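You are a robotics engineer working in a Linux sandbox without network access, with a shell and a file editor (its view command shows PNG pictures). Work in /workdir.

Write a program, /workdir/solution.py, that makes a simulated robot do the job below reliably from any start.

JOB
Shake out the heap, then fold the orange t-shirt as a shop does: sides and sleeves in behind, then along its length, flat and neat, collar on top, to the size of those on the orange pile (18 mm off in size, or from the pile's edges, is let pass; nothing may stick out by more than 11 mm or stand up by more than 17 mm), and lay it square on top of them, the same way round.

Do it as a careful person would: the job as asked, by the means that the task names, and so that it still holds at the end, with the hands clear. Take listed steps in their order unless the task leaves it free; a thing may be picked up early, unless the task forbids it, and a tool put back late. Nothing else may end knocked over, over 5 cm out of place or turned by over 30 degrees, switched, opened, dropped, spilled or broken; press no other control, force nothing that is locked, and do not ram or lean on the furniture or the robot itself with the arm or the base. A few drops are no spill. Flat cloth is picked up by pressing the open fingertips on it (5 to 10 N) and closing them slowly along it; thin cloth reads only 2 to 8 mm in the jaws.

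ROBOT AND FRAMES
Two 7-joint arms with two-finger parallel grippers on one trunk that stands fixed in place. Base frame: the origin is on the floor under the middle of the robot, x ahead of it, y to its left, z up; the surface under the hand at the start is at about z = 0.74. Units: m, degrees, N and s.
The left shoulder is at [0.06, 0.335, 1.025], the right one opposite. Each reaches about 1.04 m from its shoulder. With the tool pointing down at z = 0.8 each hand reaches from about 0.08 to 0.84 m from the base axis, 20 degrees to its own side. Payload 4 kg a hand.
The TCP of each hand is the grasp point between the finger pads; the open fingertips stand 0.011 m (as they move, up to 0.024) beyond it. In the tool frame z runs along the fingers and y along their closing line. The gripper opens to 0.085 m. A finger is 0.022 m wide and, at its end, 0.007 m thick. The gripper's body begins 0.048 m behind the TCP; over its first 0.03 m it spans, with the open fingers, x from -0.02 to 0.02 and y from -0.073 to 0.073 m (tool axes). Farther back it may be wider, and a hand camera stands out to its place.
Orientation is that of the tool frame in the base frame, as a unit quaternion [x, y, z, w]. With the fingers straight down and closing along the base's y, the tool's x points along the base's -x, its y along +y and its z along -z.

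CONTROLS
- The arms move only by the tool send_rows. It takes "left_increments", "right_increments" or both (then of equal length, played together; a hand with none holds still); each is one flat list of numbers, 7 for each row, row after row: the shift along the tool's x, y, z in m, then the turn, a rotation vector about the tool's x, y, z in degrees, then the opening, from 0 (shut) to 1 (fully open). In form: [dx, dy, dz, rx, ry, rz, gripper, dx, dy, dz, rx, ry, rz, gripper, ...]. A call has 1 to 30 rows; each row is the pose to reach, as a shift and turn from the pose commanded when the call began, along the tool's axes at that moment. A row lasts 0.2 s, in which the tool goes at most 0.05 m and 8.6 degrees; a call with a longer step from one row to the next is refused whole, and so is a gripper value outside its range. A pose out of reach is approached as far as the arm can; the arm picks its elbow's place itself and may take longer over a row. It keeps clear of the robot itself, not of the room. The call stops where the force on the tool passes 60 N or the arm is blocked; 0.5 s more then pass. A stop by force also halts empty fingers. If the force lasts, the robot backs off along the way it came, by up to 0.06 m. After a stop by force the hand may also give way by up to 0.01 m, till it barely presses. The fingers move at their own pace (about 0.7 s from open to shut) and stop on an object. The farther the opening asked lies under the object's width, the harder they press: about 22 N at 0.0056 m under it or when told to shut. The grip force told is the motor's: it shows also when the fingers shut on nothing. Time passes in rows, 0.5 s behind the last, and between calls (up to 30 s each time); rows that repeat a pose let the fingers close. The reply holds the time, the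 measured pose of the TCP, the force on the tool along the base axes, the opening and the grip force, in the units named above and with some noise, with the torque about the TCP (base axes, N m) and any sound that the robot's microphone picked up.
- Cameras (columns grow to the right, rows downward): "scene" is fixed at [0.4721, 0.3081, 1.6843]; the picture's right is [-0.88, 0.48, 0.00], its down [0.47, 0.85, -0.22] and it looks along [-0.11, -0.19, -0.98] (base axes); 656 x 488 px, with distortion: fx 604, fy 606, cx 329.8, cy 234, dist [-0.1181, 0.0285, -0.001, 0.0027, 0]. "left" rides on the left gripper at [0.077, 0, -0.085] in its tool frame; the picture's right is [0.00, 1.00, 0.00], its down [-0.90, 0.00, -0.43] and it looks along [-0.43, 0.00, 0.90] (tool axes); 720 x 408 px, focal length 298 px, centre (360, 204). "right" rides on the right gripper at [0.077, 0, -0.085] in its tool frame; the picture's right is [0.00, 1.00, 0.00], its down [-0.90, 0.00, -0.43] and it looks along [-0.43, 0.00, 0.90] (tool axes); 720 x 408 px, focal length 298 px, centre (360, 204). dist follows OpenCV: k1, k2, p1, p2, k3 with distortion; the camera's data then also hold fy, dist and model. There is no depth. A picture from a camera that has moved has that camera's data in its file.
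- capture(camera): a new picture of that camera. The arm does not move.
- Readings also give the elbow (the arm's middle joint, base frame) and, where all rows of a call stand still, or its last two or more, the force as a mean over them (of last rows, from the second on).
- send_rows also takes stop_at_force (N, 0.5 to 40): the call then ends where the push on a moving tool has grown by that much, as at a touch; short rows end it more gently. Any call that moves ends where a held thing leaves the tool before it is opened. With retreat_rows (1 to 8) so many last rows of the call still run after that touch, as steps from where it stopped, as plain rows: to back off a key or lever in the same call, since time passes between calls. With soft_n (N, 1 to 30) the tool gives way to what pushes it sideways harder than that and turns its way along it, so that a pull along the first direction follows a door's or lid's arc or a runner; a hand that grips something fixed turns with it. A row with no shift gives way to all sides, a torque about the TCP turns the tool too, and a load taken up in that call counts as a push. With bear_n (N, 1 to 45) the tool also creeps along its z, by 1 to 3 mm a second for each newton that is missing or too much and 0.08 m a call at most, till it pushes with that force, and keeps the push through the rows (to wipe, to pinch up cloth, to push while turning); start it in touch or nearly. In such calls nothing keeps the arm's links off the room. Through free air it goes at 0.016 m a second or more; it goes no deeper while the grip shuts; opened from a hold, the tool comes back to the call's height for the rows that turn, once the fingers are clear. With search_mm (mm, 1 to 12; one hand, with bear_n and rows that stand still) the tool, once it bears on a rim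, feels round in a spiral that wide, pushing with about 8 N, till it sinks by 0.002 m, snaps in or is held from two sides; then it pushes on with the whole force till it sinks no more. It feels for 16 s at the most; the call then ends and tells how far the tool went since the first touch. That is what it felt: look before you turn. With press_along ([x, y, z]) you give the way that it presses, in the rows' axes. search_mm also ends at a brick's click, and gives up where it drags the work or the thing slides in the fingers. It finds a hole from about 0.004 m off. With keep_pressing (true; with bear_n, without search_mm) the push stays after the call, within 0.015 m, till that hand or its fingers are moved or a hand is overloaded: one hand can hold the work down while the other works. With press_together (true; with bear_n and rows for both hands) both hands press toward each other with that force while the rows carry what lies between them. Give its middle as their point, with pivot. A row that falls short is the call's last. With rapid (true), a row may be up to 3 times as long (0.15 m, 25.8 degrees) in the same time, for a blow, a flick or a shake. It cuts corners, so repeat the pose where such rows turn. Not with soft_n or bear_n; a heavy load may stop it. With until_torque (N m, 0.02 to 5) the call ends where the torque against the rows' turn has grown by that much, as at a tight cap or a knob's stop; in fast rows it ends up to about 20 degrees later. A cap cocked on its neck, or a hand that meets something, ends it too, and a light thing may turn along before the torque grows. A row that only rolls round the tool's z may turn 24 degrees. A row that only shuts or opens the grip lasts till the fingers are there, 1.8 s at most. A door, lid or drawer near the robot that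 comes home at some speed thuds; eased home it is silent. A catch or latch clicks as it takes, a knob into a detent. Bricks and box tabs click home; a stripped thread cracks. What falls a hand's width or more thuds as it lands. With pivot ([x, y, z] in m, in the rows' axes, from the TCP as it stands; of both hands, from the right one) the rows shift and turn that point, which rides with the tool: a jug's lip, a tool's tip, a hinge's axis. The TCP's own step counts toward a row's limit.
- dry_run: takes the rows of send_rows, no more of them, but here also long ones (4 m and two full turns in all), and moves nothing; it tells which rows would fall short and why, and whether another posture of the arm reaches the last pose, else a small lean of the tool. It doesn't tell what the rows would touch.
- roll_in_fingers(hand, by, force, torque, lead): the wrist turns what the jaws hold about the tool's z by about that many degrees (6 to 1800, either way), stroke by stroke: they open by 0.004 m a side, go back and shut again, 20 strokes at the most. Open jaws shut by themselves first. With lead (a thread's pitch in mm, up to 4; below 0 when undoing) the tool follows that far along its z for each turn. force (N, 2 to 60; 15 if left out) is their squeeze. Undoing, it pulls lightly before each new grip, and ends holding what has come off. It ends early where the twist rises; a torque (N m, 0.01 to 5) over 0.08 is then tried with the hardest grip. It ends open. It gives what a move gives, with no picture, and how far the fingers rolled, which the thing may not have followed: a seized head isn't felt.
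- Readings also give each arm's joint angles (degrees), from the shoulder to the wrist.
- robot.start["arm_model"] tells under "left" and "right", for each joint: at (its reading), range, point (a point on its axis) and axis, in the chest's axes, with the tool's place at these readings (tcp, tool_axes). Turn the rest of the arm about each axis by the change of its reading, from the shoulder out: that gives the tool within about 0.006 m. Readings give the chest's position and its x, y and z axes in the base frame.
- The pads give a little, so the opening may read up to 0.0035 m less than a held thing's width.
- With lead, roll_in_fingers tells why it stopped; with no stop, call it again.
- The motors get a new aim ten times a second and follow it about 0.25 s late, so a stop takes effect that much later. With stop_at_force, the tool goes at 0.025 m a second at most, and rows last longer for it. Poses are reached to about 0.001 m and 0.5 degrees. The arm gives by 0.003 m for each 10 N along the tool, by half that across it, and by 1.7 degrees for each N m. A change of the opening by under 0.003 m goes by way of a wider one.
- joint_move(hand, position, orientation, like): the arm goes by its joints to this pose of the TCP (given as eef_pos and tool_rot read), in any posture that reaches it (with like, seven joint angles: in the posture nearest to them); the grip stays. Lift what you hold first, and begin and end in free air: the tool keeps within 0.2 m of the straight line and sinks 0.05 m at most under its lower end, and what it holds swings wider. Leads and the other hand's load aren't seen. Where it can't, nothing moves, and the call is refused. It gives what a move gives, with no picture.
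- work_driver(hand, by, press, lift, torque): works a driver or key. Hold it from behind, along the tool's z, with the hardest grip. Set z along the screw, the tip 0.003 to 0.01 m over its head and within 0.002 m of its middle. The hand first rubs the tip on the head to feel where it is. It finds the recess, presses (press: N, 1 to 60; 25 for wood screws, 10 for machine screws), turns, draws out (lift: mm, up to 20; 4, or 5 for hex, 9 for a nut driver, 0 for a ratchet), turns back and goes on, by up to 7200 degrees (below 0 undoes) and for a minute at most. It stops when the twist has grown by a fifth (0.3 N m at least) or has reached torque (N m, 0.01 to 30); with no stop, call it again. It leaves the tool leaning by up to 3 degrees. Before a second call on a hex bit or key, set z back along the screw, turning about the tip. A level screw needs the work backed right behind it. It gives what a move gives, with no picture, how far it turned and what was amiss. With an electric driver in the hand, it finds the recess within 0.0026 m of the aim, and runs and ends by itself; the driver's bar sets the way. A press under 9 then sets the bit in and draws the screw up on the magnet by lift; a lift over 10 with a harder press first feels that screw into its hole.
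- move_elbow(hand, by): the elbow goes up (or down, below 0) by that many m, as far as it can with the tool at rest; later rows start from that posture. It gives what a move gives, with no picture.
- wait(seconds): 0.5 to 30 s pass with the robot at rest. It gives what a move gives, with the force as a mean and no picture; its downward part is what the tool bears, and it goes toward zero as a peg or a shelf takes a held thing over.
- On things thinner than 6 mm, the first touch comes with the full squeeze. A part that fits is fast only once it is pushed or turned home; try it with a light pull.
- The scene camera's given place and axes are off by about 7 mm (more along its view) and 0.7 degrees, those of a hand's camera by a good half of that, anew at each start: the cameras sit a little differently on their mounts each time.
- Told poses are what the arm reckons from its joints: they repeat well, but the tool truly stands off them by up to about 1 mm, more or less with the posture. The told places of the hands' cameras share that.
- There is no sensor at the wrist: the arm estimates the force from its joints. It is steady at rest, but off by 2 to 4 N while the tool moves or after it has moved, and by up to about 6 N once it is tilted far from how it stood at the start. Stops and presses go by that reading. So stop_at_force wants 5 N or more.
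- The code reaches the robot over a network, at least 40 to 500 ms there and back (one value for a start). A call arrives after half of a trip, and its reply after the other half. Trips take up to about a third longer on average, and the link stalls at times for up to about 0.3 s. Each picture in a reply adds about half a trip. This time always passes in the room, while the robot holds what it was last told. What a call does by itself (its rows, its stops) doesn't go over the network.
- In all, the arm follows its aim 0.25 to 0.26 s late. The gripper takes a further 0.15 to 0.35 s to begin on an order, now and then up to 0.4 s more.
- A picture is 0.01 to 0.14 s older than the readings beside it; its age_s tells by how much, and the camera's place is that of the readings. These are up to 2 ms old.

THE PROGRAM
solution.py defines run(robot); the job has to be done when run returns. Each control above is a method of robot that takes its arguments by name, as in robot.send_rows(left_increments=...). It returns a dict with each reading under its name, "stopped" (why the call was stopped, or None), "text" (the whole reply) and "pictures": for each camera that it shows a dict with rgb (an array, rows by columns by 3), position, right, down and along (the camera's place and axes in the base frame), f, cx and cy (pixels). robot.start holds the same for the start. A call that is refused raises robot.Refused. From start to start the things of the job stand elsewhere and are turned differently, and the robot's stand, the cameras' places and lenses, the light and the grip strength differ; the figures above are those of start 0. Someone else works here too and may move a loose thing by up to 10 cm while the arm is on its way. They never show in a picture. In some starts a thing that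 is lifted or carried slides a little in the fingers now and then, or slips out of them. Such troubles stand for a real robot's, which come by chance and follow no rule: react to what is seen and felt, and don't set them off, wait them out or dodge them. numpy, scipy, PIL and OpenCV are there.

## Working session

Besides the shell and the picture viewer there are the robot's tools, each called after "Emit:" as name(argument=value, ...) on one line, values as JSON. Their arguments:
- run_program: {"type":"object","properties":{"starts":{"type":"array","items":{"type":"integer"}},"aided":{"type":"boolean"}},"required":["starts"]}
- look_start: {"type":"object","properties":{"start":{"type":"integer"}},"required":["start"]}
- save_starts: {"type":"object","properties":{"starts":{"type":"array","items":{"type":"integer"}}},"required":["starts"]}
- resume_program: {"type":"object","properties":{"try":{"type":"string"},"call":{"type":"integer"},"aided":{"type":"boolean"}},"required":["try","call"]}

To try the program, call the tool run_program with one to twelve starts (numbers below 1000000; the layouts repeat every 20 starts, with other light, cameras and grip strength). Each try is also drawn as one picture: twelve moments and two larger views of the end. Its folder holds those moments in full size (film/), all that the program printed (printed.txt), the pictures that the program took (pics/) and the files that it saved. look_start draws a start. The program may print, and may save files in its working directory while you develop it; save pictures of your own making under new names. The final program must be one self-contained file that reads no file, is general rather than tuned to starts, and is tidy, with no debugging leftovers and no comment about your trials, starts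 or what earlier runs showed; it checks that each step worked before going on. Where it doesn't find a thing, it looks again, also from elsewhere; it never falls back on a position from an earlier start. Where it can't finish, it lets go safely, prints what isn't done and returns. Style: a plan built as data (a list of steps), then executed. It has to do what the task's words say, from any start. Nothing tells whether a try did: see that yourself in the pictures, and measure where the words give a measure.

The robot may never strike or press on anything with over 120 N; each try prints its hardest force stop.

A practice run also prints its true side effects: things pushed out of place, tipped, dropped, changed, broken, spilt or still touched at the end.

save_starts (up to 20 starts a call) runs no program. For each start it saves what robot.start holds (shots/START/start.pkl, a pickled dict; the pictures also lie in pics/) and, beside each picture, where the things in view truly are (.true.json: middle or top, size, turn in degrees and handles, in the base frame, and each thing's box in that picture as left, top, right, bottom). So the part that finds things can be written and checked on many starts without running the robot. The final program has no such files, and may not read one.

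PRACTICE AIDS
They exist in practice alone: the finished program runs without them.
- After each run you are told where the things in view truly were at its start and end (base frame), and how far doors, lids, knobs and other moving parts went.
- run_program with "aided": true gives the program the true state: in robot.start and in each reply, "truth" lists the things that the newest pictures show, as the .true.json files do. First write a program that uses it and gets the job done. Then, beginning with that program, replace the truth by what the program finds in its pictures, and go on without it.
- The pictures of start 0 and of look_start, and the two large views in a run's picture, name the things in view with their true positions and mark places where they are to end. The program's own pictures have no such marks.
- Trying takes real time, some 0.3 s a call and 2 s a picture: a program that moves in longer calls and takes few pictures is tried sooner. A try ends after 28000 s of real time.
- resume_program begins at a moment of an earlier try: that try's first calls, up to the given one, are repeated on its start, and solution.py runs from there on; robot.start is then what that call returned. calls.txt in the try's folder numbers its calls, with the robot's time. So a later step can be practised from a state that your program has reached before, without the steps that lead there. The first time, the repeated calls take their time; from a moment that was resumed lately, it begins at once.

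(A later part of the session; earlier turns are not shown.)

```bash
cd /workdir/dev && wc -l core/*.py && cat core/a_arms.py
```

```text
  231 core/a_arms.py
  223 core/b_eye.py
  163 core/c_1cloth.py
  530 core/c_2job.py
   94 core/dbg.py
 1241 total
"""Shake out a heaped t-shirt, fold it as a shop does and lay it square on the pile."""
from contextlib import suppress
from dataclasses import dataclass, replace
from functools import cached_property
from typing import Callable

import cv2
import numpy as np
from scipy import ndimage
from scipy.optimize import least_squares
from scipy.spatial.transform import Rotation
from scipy.stats import theilslopes

HANDS = ("left", "right")
SHOULDER = {"left": np.array([0.06, 0.335, 1.025]), "right": np.array([0.06, -0.335, 1.025])}
UPPER_ARM, FOREARM, WRIST_TO_TIP = 0.421, 0.314, 0.332
NEAREST = 0.28
TCP_TO_TIP = 0.022
TIP_TO_CAMERA = np.array([0.077, 0.0, -0.107])
HALF_JAW = 0.0425
GIVE_PER_NEWTON = 0.0003
TABLE = 0.74
UP = np.array([0.0, 0.0, 1.0])
UPRIGHT = Rotation.identity()


class Trouble(Exception):
    """A step did not work."""


def vec(*values):
    return np.array(values, float)


def unit(v):
    return np.asarray(v, float) / (np.linalg.norm(v) + 1e-12)


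def left_of(v):
    return vec(-v[1], v[0])


def heading(degrees):
    return vec(np.cos(np.radians(degrees)), np.sin(np.radians(degrees)))


def bearing(v):
    return np.degrees(np.arctan2(v[1], v[0]))


def above(xy, height):
    return vec(xy[0], xy[1], TABLE + height)


def flat(xy):
    return vec(xy[0], xy[1], 0.0)


def pointing(way, degrees):
    """The lean that swings the fingertips from straight down toward `way`."""
    return Rotation.from_rotvec(np.radians(degrees) * np.cross(unit(flat(way)), UP))


# ---------------------------------------------------------------- the arms

@dataclass
class Pose:
    """The shut fingertips' place; the tool's turn about the vertical, its lean and its opening."""
    tip: np.ndarray
    yaw: float
    lean: Rotation
    grip: float

    @property
    def rot(self):
        return self.lean * Rotation.from_euler("z", self.yaw, degrees=True) * Rotation.from_quat([0, 1, 0, 0])

    @property
    def tcp(self):
        return self.tip - TCP_TO_TIP * self.rot.apply(UP)

    def toward(self, other, part):
        lean = self.lean * Rotation.from_rotvec(part * (self.lean.inv() * other.lean).as_rotvec())
        return Pose(self.tip + part * (other.tip - self.tip), self.yaw + part * (other.yaw - self.yaw),
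                    lean, self.grip + part * (other.grip - self.grip))


def highest_elbow(wrist):
    """Where the elbow is at its highest; both it and the wrist are reckoned from the shoulder."""
    reach, out = np.linalg.norm(wrist), unit(wrist)
    along = (UPPER_ARM ** 2 - FOREARM ** 2 + reach ** 2) / (2 * reach)
    return along * out + np.sqrt(max(0.0, UPPER_ARM ** 2 - along ** 2)) * unit(UP - out * out[2])


def stretch(hand, tip, axis):
    """How far the wrist is from the shoulder, and how far it is bent with the elbow up."""
    wrist = tip - WRIST_TO_TIP * axis - SHOULDER[hand]
    return np.linalg.norm(wrist), np.degrees(np.arccos(np.clip(unit(wrist - highest_elbow(wrist)) @ axis, -1, 1)))


def least_lean(hand, tip, start=UPRIGHT, way=None, farthest=0.7):
    """The least further lean, outward or toward `way`, with which the arm reaches `tip` at ease."""
    out = (tip - SHOULDER[hand])[:2]
    way = out if way is None else way * np.sign(way @ out)
    sense = -1 if stretch(hand, tip, start.apply(-UP))[0] < NEAREST else 1
    for degrees in range(0, 75 * sense, sense):
        lean = pointing(way, degrees) * start
        reach, bend = stretch(hand, tip, lean.apply(-UP))
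        if NEAREST <= reach <= farthest and bend <= 105:
            return lean
    raise Trouble(f"the {hand} hand cannot reach {np.round(tip, 2)}")


def level_lean(hand, tip, yaw, wish):
    """The lean that keeps both fingertips at the same height, as near as may be to `wish` (a way times degrees)."""
    return least_lean(hand, tip, pointing(heading(yaw), heading(yaw) @ wish), way=heading(yaw), farthest=0.685)


def nearest_yaw(closing, near):
    """The yaw nearest to `near` at which the jaws close along `closing`."""
    return (bearing(closing) - near) % 180 + near - 90


class Arms:
    """Moves the hands through legs. A leg gives, for each hand, the fields of Pose that change."""

    def __init__(self, robot):
        self.robot = robot
        self.reply = robot.start
        self.pose = {}
        self.pushed_in = dict.fromkeys(HANDS, 0.0)
        for hand in HANDS:
            width = self.width(hand)
            self.measure(hand, -90.0, min(1.0, width / (2 * HALF_JAW)) if width > 0.015 else 0.0)

    def measure(self, hand, near_yaw, grip):
        rot = Rotation.from_quat(self.reply[hand + "_tool_rot"])
        axis = rot.apply(UP)
        lean = pointing(axis[:2], np.degrees(np.arccos(np.clip(-axis[2], -1, 1))))
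        yaw = (bearing((lean.inv() * rot).apply([-1, 0, 0])) - near_yaw + 180) % 360 + near_yaw - 180
        self.pose[hand] = Pose(np.array(self.reply[hand + "_eef_pos"]) + TCP_TO_TIP * axis, yaw, lean, grip)

    def tip(self, hand):
        return self.pose[hand].tip.copy()

    def width(self, hand):
        return self.reply[hand + "_gripper_width"]

    def holds(self, hand):
        return self.pose[hand].grip == 0 and self.width(hand) > 0.0007

    def check_hold(self, hands):
        for hand in hands:
            if not self.holds(hand):
                raise Trouble(f"the {hand} hand has no cloth in it")

    def rows(self, legs, step, turn):
        """Cuts the legs into rows, each a Pose for every hand that moves."""
        now = {hand: self.pose[hand] for hand in HANDS if any(hand in leg for leg in legs)}
        rows = []
        for leg in legs:
            goal, count = {}, leg.get("rows", 1)
            for hand, pose in now.items():
                change = dict(leg.get(hand, {}))
                if "tip" in change and "lean" not in change:
                    change["lean"] = least_lean(hand, change["tip"])
                goal[hand] = replace(pose, **change)
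                swing = np.degrees((pose.lean.inv() * goal[hand].lean).magnitude())
                angle = np.hypot(abs(goal[hand].yaw - pose.yaw), swing) + 0.3 * min(swing, abs(goal[hand].yaw - pose.yaw))
                way = np.linalg.norm(goal[hand].tip - pose.tip) + TCP_TO_TIP * np.radians(swing)
                count = max(count, int(np.ceil(way / leg.get("step", step))), int(np.ceil(angle / turn)))
            rows += [{hand: now[hand].toward(goal[hand], k / count) for hand in now} for k in range(1, count + 1)]
            now = goal
        return rows

    def send(self, rows, **options):
        """One call of send_rows. Tells whether the hands came to its last row."""
        increments = {}
        for hand in rows[0]:
            rot = self.pose[hand].rot
            origin, back = self.pose[hand].tcp + self.pushed_in[hand] * rot.apply(UP), rot.inv()
            increments[hand + "_increments"] = [
                float(value) for row in rows for value in
                (*back.apply(row[hand].tcp - origin), *(back * row[hand].rot).as_rotvec(degrees=True), row[hand].grip)]
        self.reply = self.robot.send_rows(**increments, **options)
        arrived = not self.reply["stopped"]
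        for hand, goal in rows[-1].items():
            self.measure(hand, (self.pose[hand].yaw + goal.yaw) / 2, goal.grip)
            self.pushed_in[hand] = GIVE_PER_NEWTON * options.get("bear_n", 0.0)
            arrived = arrived and np.linalg.norm(self.tip(hand) - goal.tip) < 0.015
        return arrived

    def move(self, *legs, step=0.048, turn=8.2, **options):
        """Plays the legs. After a stop in mid-air with the cloth still in hand it goes on, twice at most."""
        rows, stops = self.rows(legs, step, turn), 0
        while rows:
            part, rows = rows[:30], rows[30:]
            held = [hand for hand in part[0] if self.holds(hand) and all(row[hand].grip == 0 for row in part)]
            arrived = self.send(part, **options)
            self.check_hold(held)
            if not arrived:
                stops += 1
                low = min(self.tip(hand)[2] for hand in part[0]) < TABLE + 0.15
                if stops > 2 or low or not held or not self.reply["stopped"]:
                    raise Trouble(f"a move fell short ({self.reply['stopped'] or 'out of reach'})")
                gaps = [sum(np.linalg.norm(row[hand].tip - self.tip(hand)) for hand in row) for row in part]
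                rest = part[int(np.argmin(gaps)):] + rows
                rows = self.rows([{hand: vars(pose) for hand, pose in rest[0].items()}], step / 2, turn) + rest[1:]

    def ease(self, hands=HANDS):
        """Turns back a wrist that has flipped over, and raises an elbow that has drifted out to the side."""
        for hand in hands:
            joints = np.array(self.reply[hand + "_joint angles"])
            if joints[5] < -30 and self.tip(hand)[2] > TABLE + 0.2:
                like = [*joints[:4], joints[4] % 360 - 180, -joints[5], joints[6] % 360 - 180]
                with suppress(self.robot.Refused):
                    self.reply = self.robot.joint_move(hand=hand, position=list(self.reply[hand + "_eef_pos"]),
                                                       orientation=list(self.reply[hand + "_tool_rot"]), like=list(map(float, like)))
            pose, elbow = self.pose[hand], self.reply[hand + "_elbow"] - SHOULDER[hand]
            top = highest_elbow(pose.tip - WRIST_TO_TIP * pose.rot.apply(UP) - SHOULDER[hand])
            if np.linalg.norm(top - elbow) > 0.04 and top[2] > elbow[2] + 0.002:
                with suppress(self.robot.Refused):
                    self.reply = self.robot.move_elbow(hand=hand, by=float(top[2] - elbow[2] + 0.01))

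    def camera_at(self, hand, xy, height, yaw=-90.0, tipped=14):
        """The change that puts the hand's camera over `xy`, with the open fingers out of its way."""
        lean = start = pointing(heading(yaw + 180), tipped)
        for _ in range(3):
            tip = above(xy, height) - Pose(None, yaw, lean, 1.0).rot.apply(TIP_TO_CAMERA)
            lean = least_lean(hand, tip, start)
        return dict(tip=tip, yaw=yaw, lean=lean, grip=1.0)
```

```bash
cd /workdir/dev && cat core/b_eye.py
```

```text
# ---------------------------------------------------------------- seeing

CELL = 0.002
GRID = np.stack(np.meshgrid(np.arange(0.08, 1.0, CELL), np.arange(-0.4, 0.78, CELL), indexing="ij"), -1)
OPEN_FINGER = np.array([(180, 230), (280, 230), (280, 310), (240, 408), (0, 408), (0, 300), (110, 290)])
MOUNT_SCATTER = np.array([0.004, 0.004, 0.006, 0.007, 0.007, 0.007])
SHEET_HEIGHT = 0.004


class Photo:
    """A hand camera's picture. Its tones are log red/green, green/blue and brightness against the bare table."""

    def __init__(self, picture):
        self.camera = picture
        light = np.log(cv2.GaussianBlur(picture["rgb"].astype(np.float32), (0, 0), 0.7) + 4)
        tone = np.dstack([light[..., 0] - light[..., 1], light[..., 1] - light[..., 2], light[..., 0]])
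        near_fingers = np.zeros(tone.shape[:2], np.uint8)
        for finger in OPEN_FINGER, OPEN_FINGER * [-1, 1] + [tone.shape[1], 0]:
            cv2.fillPoly(near_fingers, [finger.astype(np.int32)], 1)
        plain = tone[(near_fingers == 0) & (tone[..., 0] + tone[..., 1] < 0.6)]
        self.tone = tone - np.median(plain[plain[:, 2] >= np.median(plain[:, 2])], axis=0)
        fingers = (near_fingers > 0) & (self.tone[..., 2] < -0.8) & ~is_orange(self.tone)
        self.free = ~ndimage.binary_dilation(ndimage.binary_opening(fingers), iterations=5)

    @cached_property
    def weave(self):
        """The fine grain of the picture, at even contrast."""
        light = np.log(self.camera["rgb"].astype(np.float32).sum(axis=2) + 8)
        grain = cv2.GaussianBlur(light, (0, 0), 0.7) - cv2.GaussianBlur(light, (0, 0), 3)
        return grain / np.sqrt(cv2.GaussianBlur(grain ** 2, (0, 0), 3) + 1e-5)

    def pixels(self, points, mount):
        """The rows and columns of points of the base frame. `mount` is how far the camera sits shifted and turned."""
        camera = self.camera
        axes = np.array([camera["right"], camera["down"], camera["along"]])
        local = ((points - camera["position"]) @ axes.T - mount[:3]) @ Rotation.from_rotvec(mount[3:]).as_matrix()
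        scale = camera["f"] / np.maximum(local[..., 2], 1e-3)
        return camera["cy"] - 0.5 + scale * local[..., 1], camera["cx"] - 0.5 + scale * local[..., 0]


def is_orange(tone):
    return (tone[..., 0] > 0.24) & (tone[..., 1] > 0.25) & (tone[..., 2] > -1.7)


def widened(mask, by):
    return ndimage.distance_transform_edt(~mask) * CELL <= by if mask.any() else mask


def fit_line(points):
    """Slope and offset of the line that most of the points follow."""
    if len(points) < 8:
        raise Trouble("an edge of the shirt is not where it should be")
    return np.array(theilslopes(points[:, 1], points[:, 0], method="joint")[:2])


@dataclass
class Frame:
    """A place on the table, with a direction along it; across is to its left."""
    origin: np.ndarray
    along: np.ndarray

    @property
    def across(self):
        return left_of(self.along)

    def world(self, along, across):
        return self.origin + along * self.along + across * self.across

    def local(self, xy):
        return (xy - self.origin) @ np.array([self.along, self.across]).T

    def halfway(self, other):
        return Frame((self.origin + other.origin) / 2, unit(self.along + other.along))

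    def is_near(self, other, distance, degrees):
        return np.linalg.norm(self.origin - other.origin) < distance and self.along @ other.along > np.cos(np.radians(degrees))


class TopView:
    """Hand camera pictures laid onto a level plane, as maps over GRID."""

    def __init__(self, height):
        self.points = np.dstack([GRID, np.full(GRID.shape[:2], TABLE + height)])
        self.tone = np.zeros(self.points.shape, np.float32)
        self.seen = np.zeros(GRID.shape[:2], bool)

    def add(self, photo, mount):
        row, column = (np.clip(v, -9, 9999).astype(np.float32) for v in photo.pixels(self.points, mount))
        new = (cv2.remap(photo.free.astype(np.uint8), column, row, cv2.INTER_NEAREST) > 0) & ~self.seen
        self.tone[new] = cv2.remap(photo.tone, column, row, cv2.INTER_LINEAR, borderMode=cv2.BORDER_REPLICATE)[new]
        self.seen |= new

    def patches(self, within=True):
        """The separate pieces of orange cloth, the largest first."""
        orange = ndimage.binary_closing(ndimage.binary_opening(is_orange(self.tone) & within), iterations=2)
        labels, count = ndimage.label(ndimage.binary_fill_holes(orange))
        sizes = np.bincount(labels.ravel(), minlength=count + 1)[1:] * CELL ** 2
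        return [Patch(self, labels == k + 1) for k in np.argsort(-sizes) if sizes[k] > 0.003]

    def border(self, axis, start, end, strip):
        """The first straight edge that crosses `strip` of the other axis, going from `start` toward `end`."""
        ticks, others = (GRID[:, 0, 0], GRID[0, :, 1])[::1 - 2 * axis]
        tone, seen = (np.swapaxes(a, 0, axis)[:, (others > strip[0]) & (others < strip[1])] for a in (self.tone, self.seen))
        steps = np.abs(tone[4:] - tone[:-4]).sum(axis=2) * (seen[4:] & seen[:-4])
        strength, ticks = np.median(steps, axis=1), ticks[2:-2]
        found = ticks[(strength > 0.15) & ((ticks - start) * (ticks - end) < 0)]
        return found[np.argmin(abs(found - start))] + np.sign(end - start) * 2 * CELL if len(found) else end


class Patch:
    """One piece of cloth as seen from above."""

    def __init__(self, view, mask):
        self.view, self.mask = view, mask
        self.points = GRID[mask]
        self.area = len(self.points) * CELL ** 2
        contour = max(cv2.findContours(mask.astype(np.uint8), cv2.RETR_EXTERNAL, cv2.CHAIN_APPROX_NONE)[0], key=len)
        self.outline = GRID[contour[:, 0, 1], contour[:, 0, 0]]
        self.out_of_sight = GRID[ndimage.binary_dilation(mask, iterations=3) & ~view.seen]

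    @cached_property
    def lettering(self):
        """The dark part of the print on the chest."""
        inner = ~widened(~self.mask, 0.008)
        hue, light = self.view.tone[inner][:, :2].sum(axis=1), self.view.tone[inner][:, 2]
        return GRID[inner][(hue < 0.6 * np.median(hue)) & (light < np.median(light) - 0.3)]

    def shows_print(self):
        return len(self.lettering) > 200

    def tip(self, way):
        return self.outline[np.argmax(self.outline @ way)]

    def ends(self):
        """The two points that lie farthest apart, the right one first."""
        way = max((heading(degrees) for degrees in range(0, 180, 3)), key=lambda v: np.ptp(self.outline @ v))
        return self.tip(-way), self.tip(way)

    def outward(self, tip):
        return unit(tip - self.points[np.linalg.norm(self.points - tip, axis=1) < 0.05].mean(axis=0))

    def edge(self, frame, way, low, high):
        """The outermost points toward `way` (along, across in the frame), over a stretch of the other axis."""
        axis = int(abs(way[1]))
        local = frame.local(self.points)
        slices = (local[abs(local[:, 1 - axis] - at) < 1.5 * CELL] for at in np.arange(low, high, 2 * CELL))
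        points = [part[np.argmax(part @ way)] for part in slices if len(part)]
        if not points:
            raise Trouble("an edge of the shirt is not where it should be")
        return np.array(points)

    def box(self, way):
        """The frame at the middle of the smallest box round it, along the side nearest to `way`, and its size."""
        angle = cv2.minAreaRect(self.outline.astype(np.float32) * 1000)[2]
        frame = Frame(vec(0, 0), max((heading(angle + 90 * k) for k in range(4)), key=lambda v: v @ way))
        local = frame.local(self.outline)
        return Frame(frame.world(*(local.min(axis=0) + local.max(axis=0)) / 2), frame.along), np.ptp(local, axis=0) + CELL

    def rectangle(self, way):
        """The frame at the middle of the rectangle that its edges follow, along `way`, and its size."""
        frame, size = self.box(way)
        for _ in range(2):
            ends = [fit_line(self.edge(frame, vec(end, 0), -0.4 * size[1], 0.4 * size[1])[:, ::-1]) for end in (-1, 1)]
            sides = [fit_line(self.edge(frame, vec(0, side), -0.4 * size[0], 0.4 * size[0])) for side in (-1, 1)]
            slopes, offsets = np.transpose([ends, sides], (2, 0, 1))
            frame = Frame(frame.world(*offsets.mean(axis=1)), unit(frame.along + (slopes[1].sum() - slopes[0, 0]) / 3 * frame.across))
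            size = np.diff(offsets)[:, 0] + CELL
        return frame, size

    def sticks_out(self, frame, size):
        return (abs(frame.local(self.outline)) - size / 2).max()

    def hem(self, way):
        """The frame at the middle of a straight hem at the end toward `way`, along the shirt, and the hem's width."""
        corners = [self.tip(way + side * left_of(way)) for side in (1, -1)]
        frame = Frame(np.mean(corners, axis=0), left_of(unit(corners[0] - corners[1])))
        width = np.linalg.norm(corners[0] - corners[1])
        if not 0.30 < width < 0.39:
            return None
        end = self.edge(frame, vec(-1, 0), -0.45 * width, 0.45 * width)
        sides = np.vstack([self.edge(frame, vec(0, side), 0.02, 0.17) for side in (1, -1)])
        if np.ptp(end[:, 0]) > 0.025 or np.abs(abs(sides[:, 1]) - width / 2).max() > 0.035:
            return None
        return frame, width


def fit_mount(photos, shirt):
    """How the camera sits on its mount: so that its pictures of the spread shirt's outline agree best."""
    rim = GRID[widened(shirt.mask, 0.012) & widened(~shirt.mask, 0.012)]
    points = np.column_stack([rim, np.full(len(rim), TABLE + SHEET_HEIGHT)])
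    maps = [cv2.GaussianBlur(np.clip(photo.tone[..., :2].sum(axis=2), 0.25, 0.75), (0, 0), 2.0) for photo in photos]
    weights = np.array([ndimage.map_coordinates(1.0 * ndimage.binary_erosion(photo.free, iterations=10),
                                                photo.pixels(points, np.zeros(6)), order=0) for photo in photos])

    def misfit(scaled):
        mount = (scaled - 1) * MOUNT_SCATTER
        seen = np.array([ndimage.map_coordinates(image, photo.pixels(points, mount), order=1, mode="nearest")
                         for photo, image in zip(photos, maps)])
        mean = (seen * weights).sum(axis=0) / np.maximum(weights.sum(axis=0), 1)
        return np.concatenate([((seen - mean) * weights).ravel(), 0.08 * (scaled - 1)])

    return (least_squares(misfit, np.ones(6), loss="soft_l1", f_scale=0.1, diff_step=0.01).x - 1) * MOUNT_SCATTER


def relief(photos, mount, patch, base):
    """Points of a patch, clear of its rim, and the heights over `base` at which two pictures of its weave agree."""
    window = ndimage.find_objects(patch.mask.astype(int))[0]
    inner = ~widened(~patch.mask, 0.008)[window]
    heights = np.arange(-0.006, 0.065, 0.001)
    aside = flat(left_of(unit(np.subtract(photos[0].camera["position"], photos[1].camera["position"]))))

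    def misfit(height, slip):
        points = np.dstack([GRID[window], np.full(inner.shape, TABLE + base + height)])
        first, second = (ndimage.map_coordinates(photo.weave, photo.pixels(points + half * slip * aside, mount), order=1)
                         for photo, half in zip(photos, (-0.5, 0.5)))
        return ndimage.gaussian_filter(np.minimum((first - second) ** 2, 2.5), 0.0045 / CELL)

    trials = (np.array([misfit(height, slip) for height in heights]) for slip in np.linspace(-0.003, 0.003, 9))
    misfits = min(trials, key=lambda trial: trial.min(axis=0)[inner].mean())
    sure = inner & (misfits.min(axis=0) < 0.45)
    return GRID[window][sure], ndimage.median_filter(heights[misfits.argmin(axis=0)], 5)[sure]
```

```bash
cd /workdir/dev && cat core/c_1cloth.py
```

```text
# ---------------------------------------------------------------- handling cloth

FINGER_WIDTH = 0.022
NIP_OPENING = 0.45
NIP_HALF = NIP_OPENING * HALF_JAW
YAW_RANGE = {"left": (-290, -40), "right": (-280, 0)}


@dataclass
class Bite:
    """A place on the cloth's edge and the way out there; how much to take; how far the jaws may be turned off it."""
    edge: np.ndarray
    outward: np.ndarray
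    depth: float = 0.028
    play: float = 15.0
    lean: tuple = (0.0, 0.0)
    yaw: float = None
    height: float = 0.0


def touching(hand, spot, yaw, play, wish=(0.0, 0.0)):
    """The easiest pose within `play` of `yaw` in which both fingertips touch a level surface at `spot`."""
    choices = {}
    for turn in np.linspace(-play, play, 13):
        try:
            lean = level_lean(hand, spot, yaw + turn, wish)
        except Trouble:
            continue
        angle, axis = lean.magnitude(), lean.apply(-UP)
        if angle < 1.0 and YAW_RANGE[hand][0] <= yaw + turn <= YAW_RANGE[hand][1]:
            corner = min(1.0, 4 * angle) * FINGER_WIDTH / 2 * (np.cos(angle) * unit(flat(axis)) + np.sin(angle) * UP)
            choices[np.linalg.norm(np.degrees(angle) * unit(axis[:2]) - wish) + abs(turn) * (0.25 + 25 / play)] = Pose(spot + corner, yaw + turn, lean, NIP_OPENING)
    if not choices:
        raise Trouble(f"the {hand} hand cannot touch the table at {np.round(spot[:2], 2)}")
    return choices[min(choices)]


def stand_off(hand, pose):
    """A pose over this one, drawn back if the hand leans: there the other arm is passed low."""
    tip = pose.tip + 0.06 * UP - 0.12 * flat(pose.lean.apply(-UP))
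    return replace(pose, tip=tip, lean=least_lean(hand, tip, pose.lean))


class Hands(Arms):
    """Takes up, shakes and lets go of cloth."""

    def __init__(self, robot):
        super().__init__(robot)
        self.outer_finger = {}

    def holding(self):
        return [hand for hand in HANDS if self.holds(hand)]

    def span(self):
        return np.linalg.norm(self.tip("left") - self.tip("right"))

    def aim(self, hand, bite, tilt):
        """The pose of the open jaws on the table at a bite, and the way to the outer finger."""
        near = bite.yaw or np.clip(bearing(bite.edge - SHOULDER[hand][:2]) - 180, -200, -100)
        yaw = nearest_yaw(bite.outward, near)
        pose = touching(hand, above(bite.edge + (NIP_HALF - bite.depth) * bite.outward, bite.height), yaw, bite.play, bite.lean)
        outward = heading(bearing(bite.outward) + pose.yaw - yaw)
        return replace(pose, lean=pointing(-outward, tilt) * pose.lean), outward

    def come_down(self, poses, short):
        """Comes from above to `short` before the poses, along the fingers."""
        self.ease(poses)
        poses = {hand: replace(pose, tip=pose.tip - short * pose.lean.apply(-UP)) for hand, pose in poses.items()}
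        self.move({hand: vars(stand_off(hand, pose)) for hand, pose in poses.items()},
                  *({hand: vars(replace(pose, tip=pose.tip + up * UP)) for hand, pose in poses.items()} for up in (0.04, 0)))

    def nip(self, bites, force=7.0, tilt=0.0, start=0.012):
        """Presses the open fingertips on the cloth. The inner finger stays put while the outer one sweeps the edge to it."""
        poses, outward = {}, {}
        for hand, bite in bites.items():
            poses[hand], outward[hand] = self.aim(hand, bite, tilt)
            self.outer_finger[hand] = np.sign(poses[hand].rot.apply([0, 1, 0])[:2] @ outward[hand])
        self.come_down(poses, start)
        shut = {hand: dict(tip=self.tip(hand) - NIP_HALF * flat(outward[hand]), lean=self.pose[hand].lean, grip=0.0)
                for hand in bites}
        self.send(self.rows([{"rows": 4}, {"rows": 4, **shut}, {"rows": 2}], 0.04, 8), bear_n=force)
        self.check_hold(bites)

    def shifted(self, hand, by):
        tip = self.tip(hand) + by
        return dict(tip=tip, lean=least_lean(hand, tip, self.pose[hand].lean, farthest=0.71))

    def shake(self, by=0.06, times=2):
        hands = self.holding()
        self.move(*({hand: self.shifted(hand, -drop * UP) for hand in hands} for drop in (by, 0) * times),
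                  step=0.14, rapid=True)

    def release(self, hands, sweep=0.012):
        """Opens with the inner finger at rest, so that the outer one strokes the edge flat, and lifts."""
        outward = {hand: unit(flat(self.pose[hand].rot.apply([0, self.outer_finger[hand], 0]))) for hand in hands}
        away = {hand: (NIP_HALF + sweep) * outward[hand] for hand in hands}
        self.move({"rows": 4, **{hand: {**self.shifted(hand, NIP_HALF * outward[hand]), "grip": NIP_OPENING} for hand in hands}},
                  {"rows": 2, **{hand: self.shifted(hand, away[hand] + 0.003 * UP) for hand in hands}},
                  {hand: self.shifted(hand, away[hand] + 0.09 * UP) for hand in hands})

    def turn_over(self, ends, leans, rise=0.5, rows=12):
        """Carries the held edge over to `ends` as a page is turned. The hands turn so that the edge does not twist."""
        starts, goals = {hand: self.pose[hand] for hand in ends}, {}
        for hand, start in starts.items():
            skew = start.yaw - nearest_yaw(ends[hand] - start.tip, start.yaw)
            goal = replace(start, yaw=start.yaw - 2 * skew, lean=least_lean(hand, ends[hand], leans[hand]))
            goals[hand] = replace(goal, tip=ends[hand] + FINGER_WIDTH / 2 * abs(goal.rot.apply([1, 0, 0])[2]) * UP)

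        def leg(part):
            changes = {}
            for hand, start in starts.items():
                pose, way = start.toward(goals[hand], part), goals[hand].tip - start.tip
                tip = start.tip + way * (1 - np.cos(np.pi * part)) / 2 + rise * np.linalg.norm(way) * np.sin(np.pi * part) * UP
                changes[hand] = dict(tip=tip, yaw=pose.yaw, lean=least_lean(hand, tip, pose.lean))
            return changes

        self.move(*(leg(k / rows) for k in range(1, rows + 1)))

    def slide(self, path, force=11.0):
        """Presses the fingertips on the cloth in the first poses of `path` and slides it over the table through the others."""
        first, *others = ({hand: replace(pose, grip=0.3) for hand, pose in poses.items()} for poses in path)
        self.come_down(first, 0.008)
        self.send(self.rows([{"rows": 10, **{hand: {} for hand in first}}], 0.015, 8), bear_n=force)
        off = {hand: self.tip(hand) - pose.tip - self.pushed_in[hand] * UP for hand, pose in first.items()}
        self.move(*({hand: vars(replace(pose, tip=pose.tip + off[hand])) for hand, pose in poses.items()} for poses in others),
                  step=0.02, turn=4)
        self.move({hand: self.shifted(hand, 0.08 * UP) for hand in first})

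    def slip_off(self, way):
        """Opens, the lower fingers keeping their height, and nudges the freed edge toward `way` so that it falls flat."""
        hands = self.holding()
        clear = {hand: NIP_HALF * abs(self.pose[hand].rot.apply([0, 1, 0])[2]) * UP for hand in hands}
        self.move({"rows": 4, **{hand: {**self.shifted(hand, clear[hand]), "grip": NIP_OPENING} for hand in hands}},
                  {"rows": 3, **{hand: self.shifted(hand, clear[hand] + 0.03 * flat(way) + 0.008 * UP) for hand in hands}},
                  {hand: self.shifted(hand, 0.04 * flat(way) + 0.09 * UP) for hand in hands})

    def pull_taut(self, most):
        """Parts the hands until the cloth between them pulls, and gives the span with a little slack."""
        apart = unit(self.tip("left") - self.tip("right")) * max(0.0, most - self.span()) / 2
        self.send(self.rows([{"left": dict(tip=self.tip("left") + apart), "right": dict(tip=self.tip("right") - apart)}], 0.006, 8),
                  stop_at_force=6)
        self.check_hold(HANDS)
        return self.span() - 0.012


class Pair:
    """Poses of two hands that hold the ends of one edge of the cloth and keep it from twisting."""

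    def __init__(self, hands, span):
        self.span = span
        turn = bearing(hands.tip("left") - hands.tip("right")) - 90
        self.yaw = {hand: hands.pose[hand].yaw - turn for hand in HANDS}

    def at(self, frame, along, height, lean=UPRIGHT, level=False):
        leg = {}
        for hand, side in zip(HANDS, (1, -1)):
            yaw = np.clip(self.yaw[hand] + bearing(frame.along), *YAW_RANGE[hand])
            tip = above(frame.world(along, side * self.span / 2), height)
            pose = touching(hand, tip, yaw, 24) if level else Pose(tip, yaw, least_lean(hand, tip, lean), 0.0)
            leg[hand] = {**vars(pose), "grip": 0.0}
        return leg
```

```bash
cd /workdir/dev && sed -n 1,330p core/c_2job.py
```

```text
# ---------------------------------------------------------------- the job

AHEAD = vec(1, 0)
PILE_TOP = 0.04
PACKET_RIM = 0.012
GAP_TO_PILE = 0.045
SLANT = 40.0
TIME_LIMIT = 2400
PARK = {"left": dict(tip=above((0.45, 0.52), 0.3), yaw=-180.0, grip=NIP_OPENING),
        "right": dict(tip=above((0.47, -0.26), 0.25), yaw=-130.0, grip=NIP_OPENING)}


class Job:
    """The steps and their checks. A frame of the shirt starts at the hem and runs toward the collar."""

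    def __init__(self, robot):
        self.robot = robot
        self.hands = Hands(robot)
        self.mount = np.zeros(6)
        self.mount_known = False
        self.near_edge = self.left_border = None
        self.pile = self.pile_size = None
        self.lane = self.lane_width = self.track = None
        self.sighting = None
        self.pile_is_covered = False

    @property
    def shirt(self):
        if self.sighting is None:
            raise Trouble("the shirt is not in sight")
        return self.sighting

    # ---- looking

    def photo(self, xy, height, yaw):
        self.hands.ease()
        self.hands.move({"left": self.hands.camera_at("left", xy, height, yaw), "right": PARK["right"]})
        return Photo(self.robot.capture(camera="left")["pictures"]["left"])

    def find(self, choose, plane, viewpoints):
        """Looks from one viewpoint after the other until `choose` finds a patch that has been seen all round."""
        view, patch = TopView(plane), None
        for viewpoint in viewpoints:
            with suppress(Trouble):
                view.add(self.photo(*viewpoint), self.mount)
            patch = choose(view)
            if patch and len(patch.out_of_sight) < 12:
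                break
        if patch is None:
            raise Trouble("the cloth is not in sight")
        return patch

    def find_folded(self, plane):
        """The folded shirt that lies uppermost at the pile's place."""
        guess = self.pile.origin if self.pile else vec(0.44, -0.05)

        def folded(view):
            for patch in view.patches(GRID[..., 1] < 0.25):
                frame, size = patch.box(AHEAD)
                near = np.linalg.norm(frame.origin - guess) < (0.15 if self.pile else 0.25)
                if near and patch.shows_print() and patch.area > 0.82 * size.prod() and 0.17 < min(size) and max(size) < 0.3:
                    return patch

        offsets = (0, 0.06), (0.12, 0.06), (-0.08, -0.04), (0.05, 0.15)
        return self.find(folded, plane, [(guess + offset, 0.44, -180) for offset in offsets])

    def find_pile(self):
        """The pile, and the free lane of table between it and whatever stands on the left."""
        patch = self.find_folded(PILE_TOP - 0.004)
        self.pile, self.pile_size = patch.box(patch.points.mean(axis=0) - patch.lettering.mean(axis=0))
        beside = GRID[self.gap_to_pile(GRID) < 0.015]
        right = max(beside[beside[:, 0] < max(self.near_edge + 0.25, self.pile.origin[0]), 1])
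        self.lane = Frame(vec(self.near_edge, min((self.left_border + right) / 2, right + 0.28)), AHEAD)
        self.track = Frame(vec(self.near_edge, right + 0.235), AHEAD)
        self.lane_width = 2 * (self.left_border - self.lane.origin[1])

    def gap_to_pile(self, points):
        return (abs(self.pile.local(points)) - self.pile_size / 2).max(axis=-1)

    def find_shirt(self, near, plane, viewpoints):
        off_pile = self.gap_to_pile(GRID) > 0.018

        def nearest(view):
            return max(view.patches(off_pile), default=None, key=lambda patch: np.sum(np.linalg.norm(patch.points - near, axis=1) < 0.25))

        self.sighting = self.find(nearest, plane, viewpoints)
        return self.sighting

    def look(self, near=None):
        """The shirt as it lies now."""
        near = self.lane.world(0.3, 0) if near is None else near
        offsets = (0, 0.06), (0, -0.1), (0.12, 0.16), (0.0, -0.22), (0.13, -0.3)
        return self.find_shirt(near, SHEET_HEIGHT, [(near + offset, 0.56, -90) for offset in offsets])

    def look_closely(self, near):
        """The folded shirt as it lies now."""
        return self.find_shirt(near, PACKET_RIM, [(near + offset, 0.42, -180) for offset in ((0, 0), (-0.08, 0.06), (0.03, -0.08))])

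    def heights(self, patch, base):
        middle = patch.points.mean(axis=0)
        photos = [self.photo(middle + offset, base + 0.4, -180) for offset in ((-0.01, 0.09), (0.04, 0.01))]
        return relief(photos, self.mount, patch, base)

    def stands_up(self, patch, base):
        """How far the highest part of a folded shirt is over the rest of it."""
        heights = self.heights(patch, base)[1]
        return np.percentile(heights, 99.7) - np.median(heights)

    def survey(self):
        """Finds the table's near edge, whatever stands on the left, the pile and the heap."""
        view = TopView(0)
        view.add(self.photo((0.51, 0.5), 0.56, -90), self.mount)
        self.near_edge = view.border(0, 0.40, 0.2, (0.28, 0.58))
        self.left_border = view.border(1, 0.47, 0.68, (self.near_edge + 0.03, self.near_edge + 0.25))
        self.find_pile()
        self.look()

    def take_stock(self):
        """Lets go, and finds out how things lie after a step that went wrong."""
        self.sighting = None
        self.let_go()
        if self.pile:
            if not self.pile_is_covered:
                with suppress(Trouble):
                    self.find_pile()
            if self.look().area < 0.07:
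                self.look_closely(self.shirt.points.mean(axis=0))

    def calibrate(self):
        """Finds out, once, how the camera sits on the hand."""
        if not self.mount_known:
            viewpoints = (0.42, 0.05, 0.56, -90), (0.33, 0.0, 0.4, -180), (0.3, -0.05, 0.56, -270)
            photos = [self.photo(self.lane.world(along, across), height, yaw) for along, across, height, yaw in viewpoints]
            self.mount, self.mount_known = fit_mount(photos, self.shirt), True
            self.look()

    # ---- shaking out

    def tip_bite(self, tip):
        return Bite(tip, self.shirt.outward(tip), depth=0.034, play=90)

    def first_bite(self):
        """The shirt's right end; close by the pile, its left one; on the pile, its middle."""
        if self.sighting:
            outline = self.shirt.outline
            for tip in self.shirt.ends()[0], *outline[np.argsort(-outline[:, 1])]:
                if tip[1] > -0.08 and self.gap_to_pile(tip) > 0.055:
                    return self.tip_bite(tip)
        if not self.pile_is_covered:
            raise Trouble("no end of the shirt is free")
        return Bite(self.pile.origin, self.pile.along, NIP_HALF, 30, yaw=-90, height=PILE_TOP + PACKET_RIM)

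    def draw_out(self):
        """Shakes the shirt out from the left hand and lays it down in a line, toward the left."""
        hands, lane = self.hands, self.lane
        hands.move({**PARK, "left": dict(tip=hands.tip("left") + (0.25 if self.pile_is_covered else 0.1) * UP)},
                   {"left": dict(tip=above(lane.world(0.4, -0.14), 0.58), yaw=-180.0)})
        self.pile_is_covered = False
        hands.shake(0.07)
        hands.move({"left": dict(tip=above(lane.world(0.44, -0.19), 0.49))},
                   {"left": dict(tip=above(lane.world(0.15, 0.2), 0.03))})
        hands.release(["left"])

    def lay_toward_robot(self):
        """Shakes the shirt out between both hands and lays it down with the held edge nearest."""
        hands, lane = self.hands, self.lane
        pair = Pair(hands, hands.span() - 0.005)
        hands.move({hand: dict(tip=hands.tip(hand) + 0.12 * UP) for hand in HANDS}, pair.at(lane, 0.36, 0.5))
        pair.span = min(hands.pull_taut(min(pair.span + 0.12, 0.58)), self.lane_width - 0.04)
        hands.move(pair.at(lane, 0.36, 0.5))
        hands.shake()
        hands.move(pair.at(lane, 0.53, 0.46), {"rows": 2}, pair.at(lane, 0.53, 0.42), pair.at(lane, 0.17, 0.06),
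                   pair.at(lane, 0.08, 0.012))
        hands.release(HANDS)

    def spread(self):
        """Hangs the shirt from its ends, then from what hung lowest, until it lands with a straight hem."""
        right, left = self.shirt.ends()
        for _ in range(3):
            self.hands.nip({"left": self.tip_bite(left), "right": self.tip_bite(right)})
            self.lay_toward_robot()
            shirt = self.look()
            if shirt.hem(AHEAD):
                return True
            left, right, lowest = (shirt.tip(way) for way in (vec(-0.5, 1), vec(-0.5, -1), AHEAD))
            if np.linalg.norm(lowest - left) < np.linalg.norm(lowest - right):
                left = lowest
            else:
                right = lowest
        return False

    def shake_out(self):
        """Ends with the shirt spread out and its hem farthest."""
        for _ in range(6):
            self.hands.nip({"left": self.first_bite()})
            self.draw_out()
            right, left = self.look().ends()
            if np.linalg.norm(left - right) > 0.47 and self.spread():
                return self.calibrate()

    def corner_bite(self, frame, side, **how):
        """A bite across a side edge, at the end where the frame has its origin."""
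        across = np.median(self.shirt.edge(frame, vec(0, side), 0.008, 0.03)[:, 1])
        inside = across - side * 0.02
        along = np.median(self.shirt.edge(frame, vec(-1, 0), inside - 0.015, inside + 0.015)[:, 0])
        return Bite(frame.world(along + 0.014, across), side * frame.across, **how)

    def hang_by_hem(self, way):
        """Takes both corners of the hem, which lies toward `way`, and lifts the shirt over the lane."""
        hands, found = self.hands, self.shirt.hem(way)
        if not found:
            raise Trouble("the hem does not lie straight")
        hem, yaw = found[0], bearing(-found[0].along) - 180
        hands.nip({hand: self.corner_bite(hem, side, play=10, yaw=yaw) for hand, side in zip(HANDS, (-1, 1))}, force=10, tilt=8)
        pair = Pair(hands, hands.span() + 0.005)
        hands.move({hand: dict(tip=hands.tip(hand) + 0.1 * UP + 0.08 * flat(hem.along)) for hand in HANDS},
                   pair.at(Frame(self.track.world(0.24, 0), unit(way + AHEAD)), 0, 0.33), pair.at(self.track, 0.16, 0.53))
        hands.ease()
        return pair

    def lay_flat(self, way=AHEAD):
        """Hangs the shirt by its hem in front of the table and draws it up over the edge, which spreads the sleeves."""
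        hands, track, pair, back = self.hands, self.track, self.hang_by_hem(way), pointing(-AHEAD, 15)
        end = max(0.53, 0.76 - self.near_edge)
        hands.move(pair.at(track, -0.04, 0.53), {"rows": 5})
        hands.move(pair.at(track, -0.08, 0.46), pair.at(track, -0.08, 0.22, back), pair.at(track, 0.05, 0.18, back),
                   pair.at(track, 0.16, 0.1), pair.at(track, 0.27, 0.07),
                   pair.at(track, end - 0.1, 0.04, level=True), pair.at(track, end, 0.006, level=True))
        hands.release(HANDS)
        self.look()

    def turn_face_down(self):
        """Swaps the hem's corners between the hands: a quarter turn in the air, down on its face, and a quarter turn again."""
        if not self.shirt.shows_print():
            return
        hands, pair = self.hands, self.hang_by_hem(AHEAD)
        x, right = max(0.45, self.near_edge + 0.2), self.place_beside_pile().origin[1] - self.half_width
        stations = (self.left_border - 0.15, 60, 0.48), (self.left_border - 0.17, 75, 0.33), (right + 0.16, 90, 0.12), (right + 0.03, 90, 0.012)
        hands.move(*(pair.at(Frame(vec(x, y), heading(turn)), 0, height) for y, turn, height in stations))
        hands.release(HANDS)
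        self.look()
        self.lay_flat(heading(-90))

    # ---- folding

    @property
    def half_width(self):
        return self.pile_size[1] / 2 + 0.001

    def spine(self, *sides):
        """The shirt's frame: midway between both side edges, or half a folded shirt inside the one given."""
        shirt, inside = self.shirt, self.half_width if len(sides) == 1 else 0.0
        frame = Frame(shirt.points.mean(axis=0), -heading(SLANT / 2))
        frame.origin = frame.world(frame.local(shirt.outline)[:, 0].min(), 0)
        for _ in range(4):
            lines = [fit_line(shirt.edge(frame, vec(0, side), 0.05, 0.25)) - vec(0, side * inside) for side in sides]
            slope, offset = np.mean(lines, axis=0)
            frame = Frame(frame.world(0, offset), unit(frame.along + slope * frame.across))
            frame.origin = frame.world(np.median(shirt.edge(frame, vec(-1, 0), -0.08, 0.08)[:, 0]), 0)
        return frame

    def length(self, frame):
        return frame.local(self.shirt.outline)[:, 0].max()

    def sleeve_bite(self, frame, side):
        outward = unit(side * frame.across + 0.3 * frame.along)
        return Bite(self.shirt.tip(outward), outward, 0.03)

    def end_bites(self, frame, places, depth):
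        """Bites at two places across the near end, where the frame has its origin, with the hands leaning apart."""
        bites = {}
        for hand, at, lean in zip(HANDS, sorted(places, reverse=True), (-27, 15)):
            along = np.median(self.shirt.edge(frame, vec(-1, 0), at - 0.01, at + 0.01)[:, 0])
            bites[hand] = Bite(frame.world(along, at), -frame.along, depth, 25, (0, lean), -90)
        return bites

    def fold(self, crease, bites, misses, leans=None, rise=0.5):
        """Folds over the line across `crease`, along which the flap points. Each hand misses its mirror image by so much."""
        hands = self.hands
        hands.nip(bites, force=9, tilt=5)
        ends = {}
        for hand in bites:
            out, across = crease.local(hands.tip(hand)[:2])
            ends[hand] = above(crease.world(*vec(-out, across) + misses[hand]), 0.018)
        hands.turn_over(ends, leans or {hand: hands.pose[hand].lean for hand in bites}, rise)
        hands.slip_off(-crease.along)

    def slide(self, frame, goals, spots, height=SHEET_HEIGHT):
        """Slides the shirt so that its frame comes to each of `goals` in turn.

        Each hand presses at a spot of that frame, leaning toward a bearing that it has in the last goal.
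        """
        def poses(place):
            turn = (bearing(place.along) - bearing(goals[-1].along) + 180) % 360 - 180
            return {hand: touching(hand, above(place.world(*spot), height), way + turn - 180, 5, 20 * heading(way + turn))
                    for hand, (spot, way) in spots.items()}

        self.hands.slide([poses(place) for place in (frame, *goals)])

    def slide_left(self):
        """Slides the shirt to the left, so that the right sleeve trails out flat."""
        frame = self.spine(1, -1)
        goal = Frame(vec(frame.origin[0], min(frame.origin[1] + 0.1, self.left_border - 0.2)), frame.along)
        self.slide(frame, [goal], {"left": ((0.06, -0.12), 0), "right": ((0.37, -0.11), 70)})
        self.look()

    def fold_right(self):
        frame = self.spine(1, -1)
        out = frame.across
        bites = {"left": self.corner_bite(frame, 1, depth=0.02), "right": self.sleeve_bite(frame, 1)}
        leans = {"left": pointing(AHEAD + 1.2 * out, 35), "right": pointing(-out, 15)}
        self.fold(Frame(frame.world(0, self.half_width), out), bites, {"left": (0.0, 0), "right": (0.018, 0)}, leans)
        self.look()

    def place_beside_pile(self, slant=0.0):
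        """The frame of the shirt when it lies with its right crease just clear of the pile; aslant, it lies farther out."""
        part = min(1.0, slant / 30)
        frame = Frame(vec(max(0.78 + 0.09 * part, self.near_edge + 0.53), 0.6), -heading(slant))
        crease = np.array([frame.world(along, self.half_width) for along in np.linspace(0, 2 * self.pile_size[0], 40)])
        shifts = np.arange(0, 0.45 - 0.25 * part, CELL)
        shift = next((shift for shift in shifts if self.gap_to_pile(crease - (0, shift)).min() < 0.04 - 0.012 * part), shifts[-1])
        return Frame(frame.origin - (0, shift), frame.along)

    def place_aslant(self):
        """As much aslant as there is room for on the left."""
        places = [self.place_beside_pile(slant) for slant in np.linspace(SLANT, SLANT - 9, 4)]
        return next((place for place in places if place.world(0, -0.21)[1] < self.left_border), places[-1])
```

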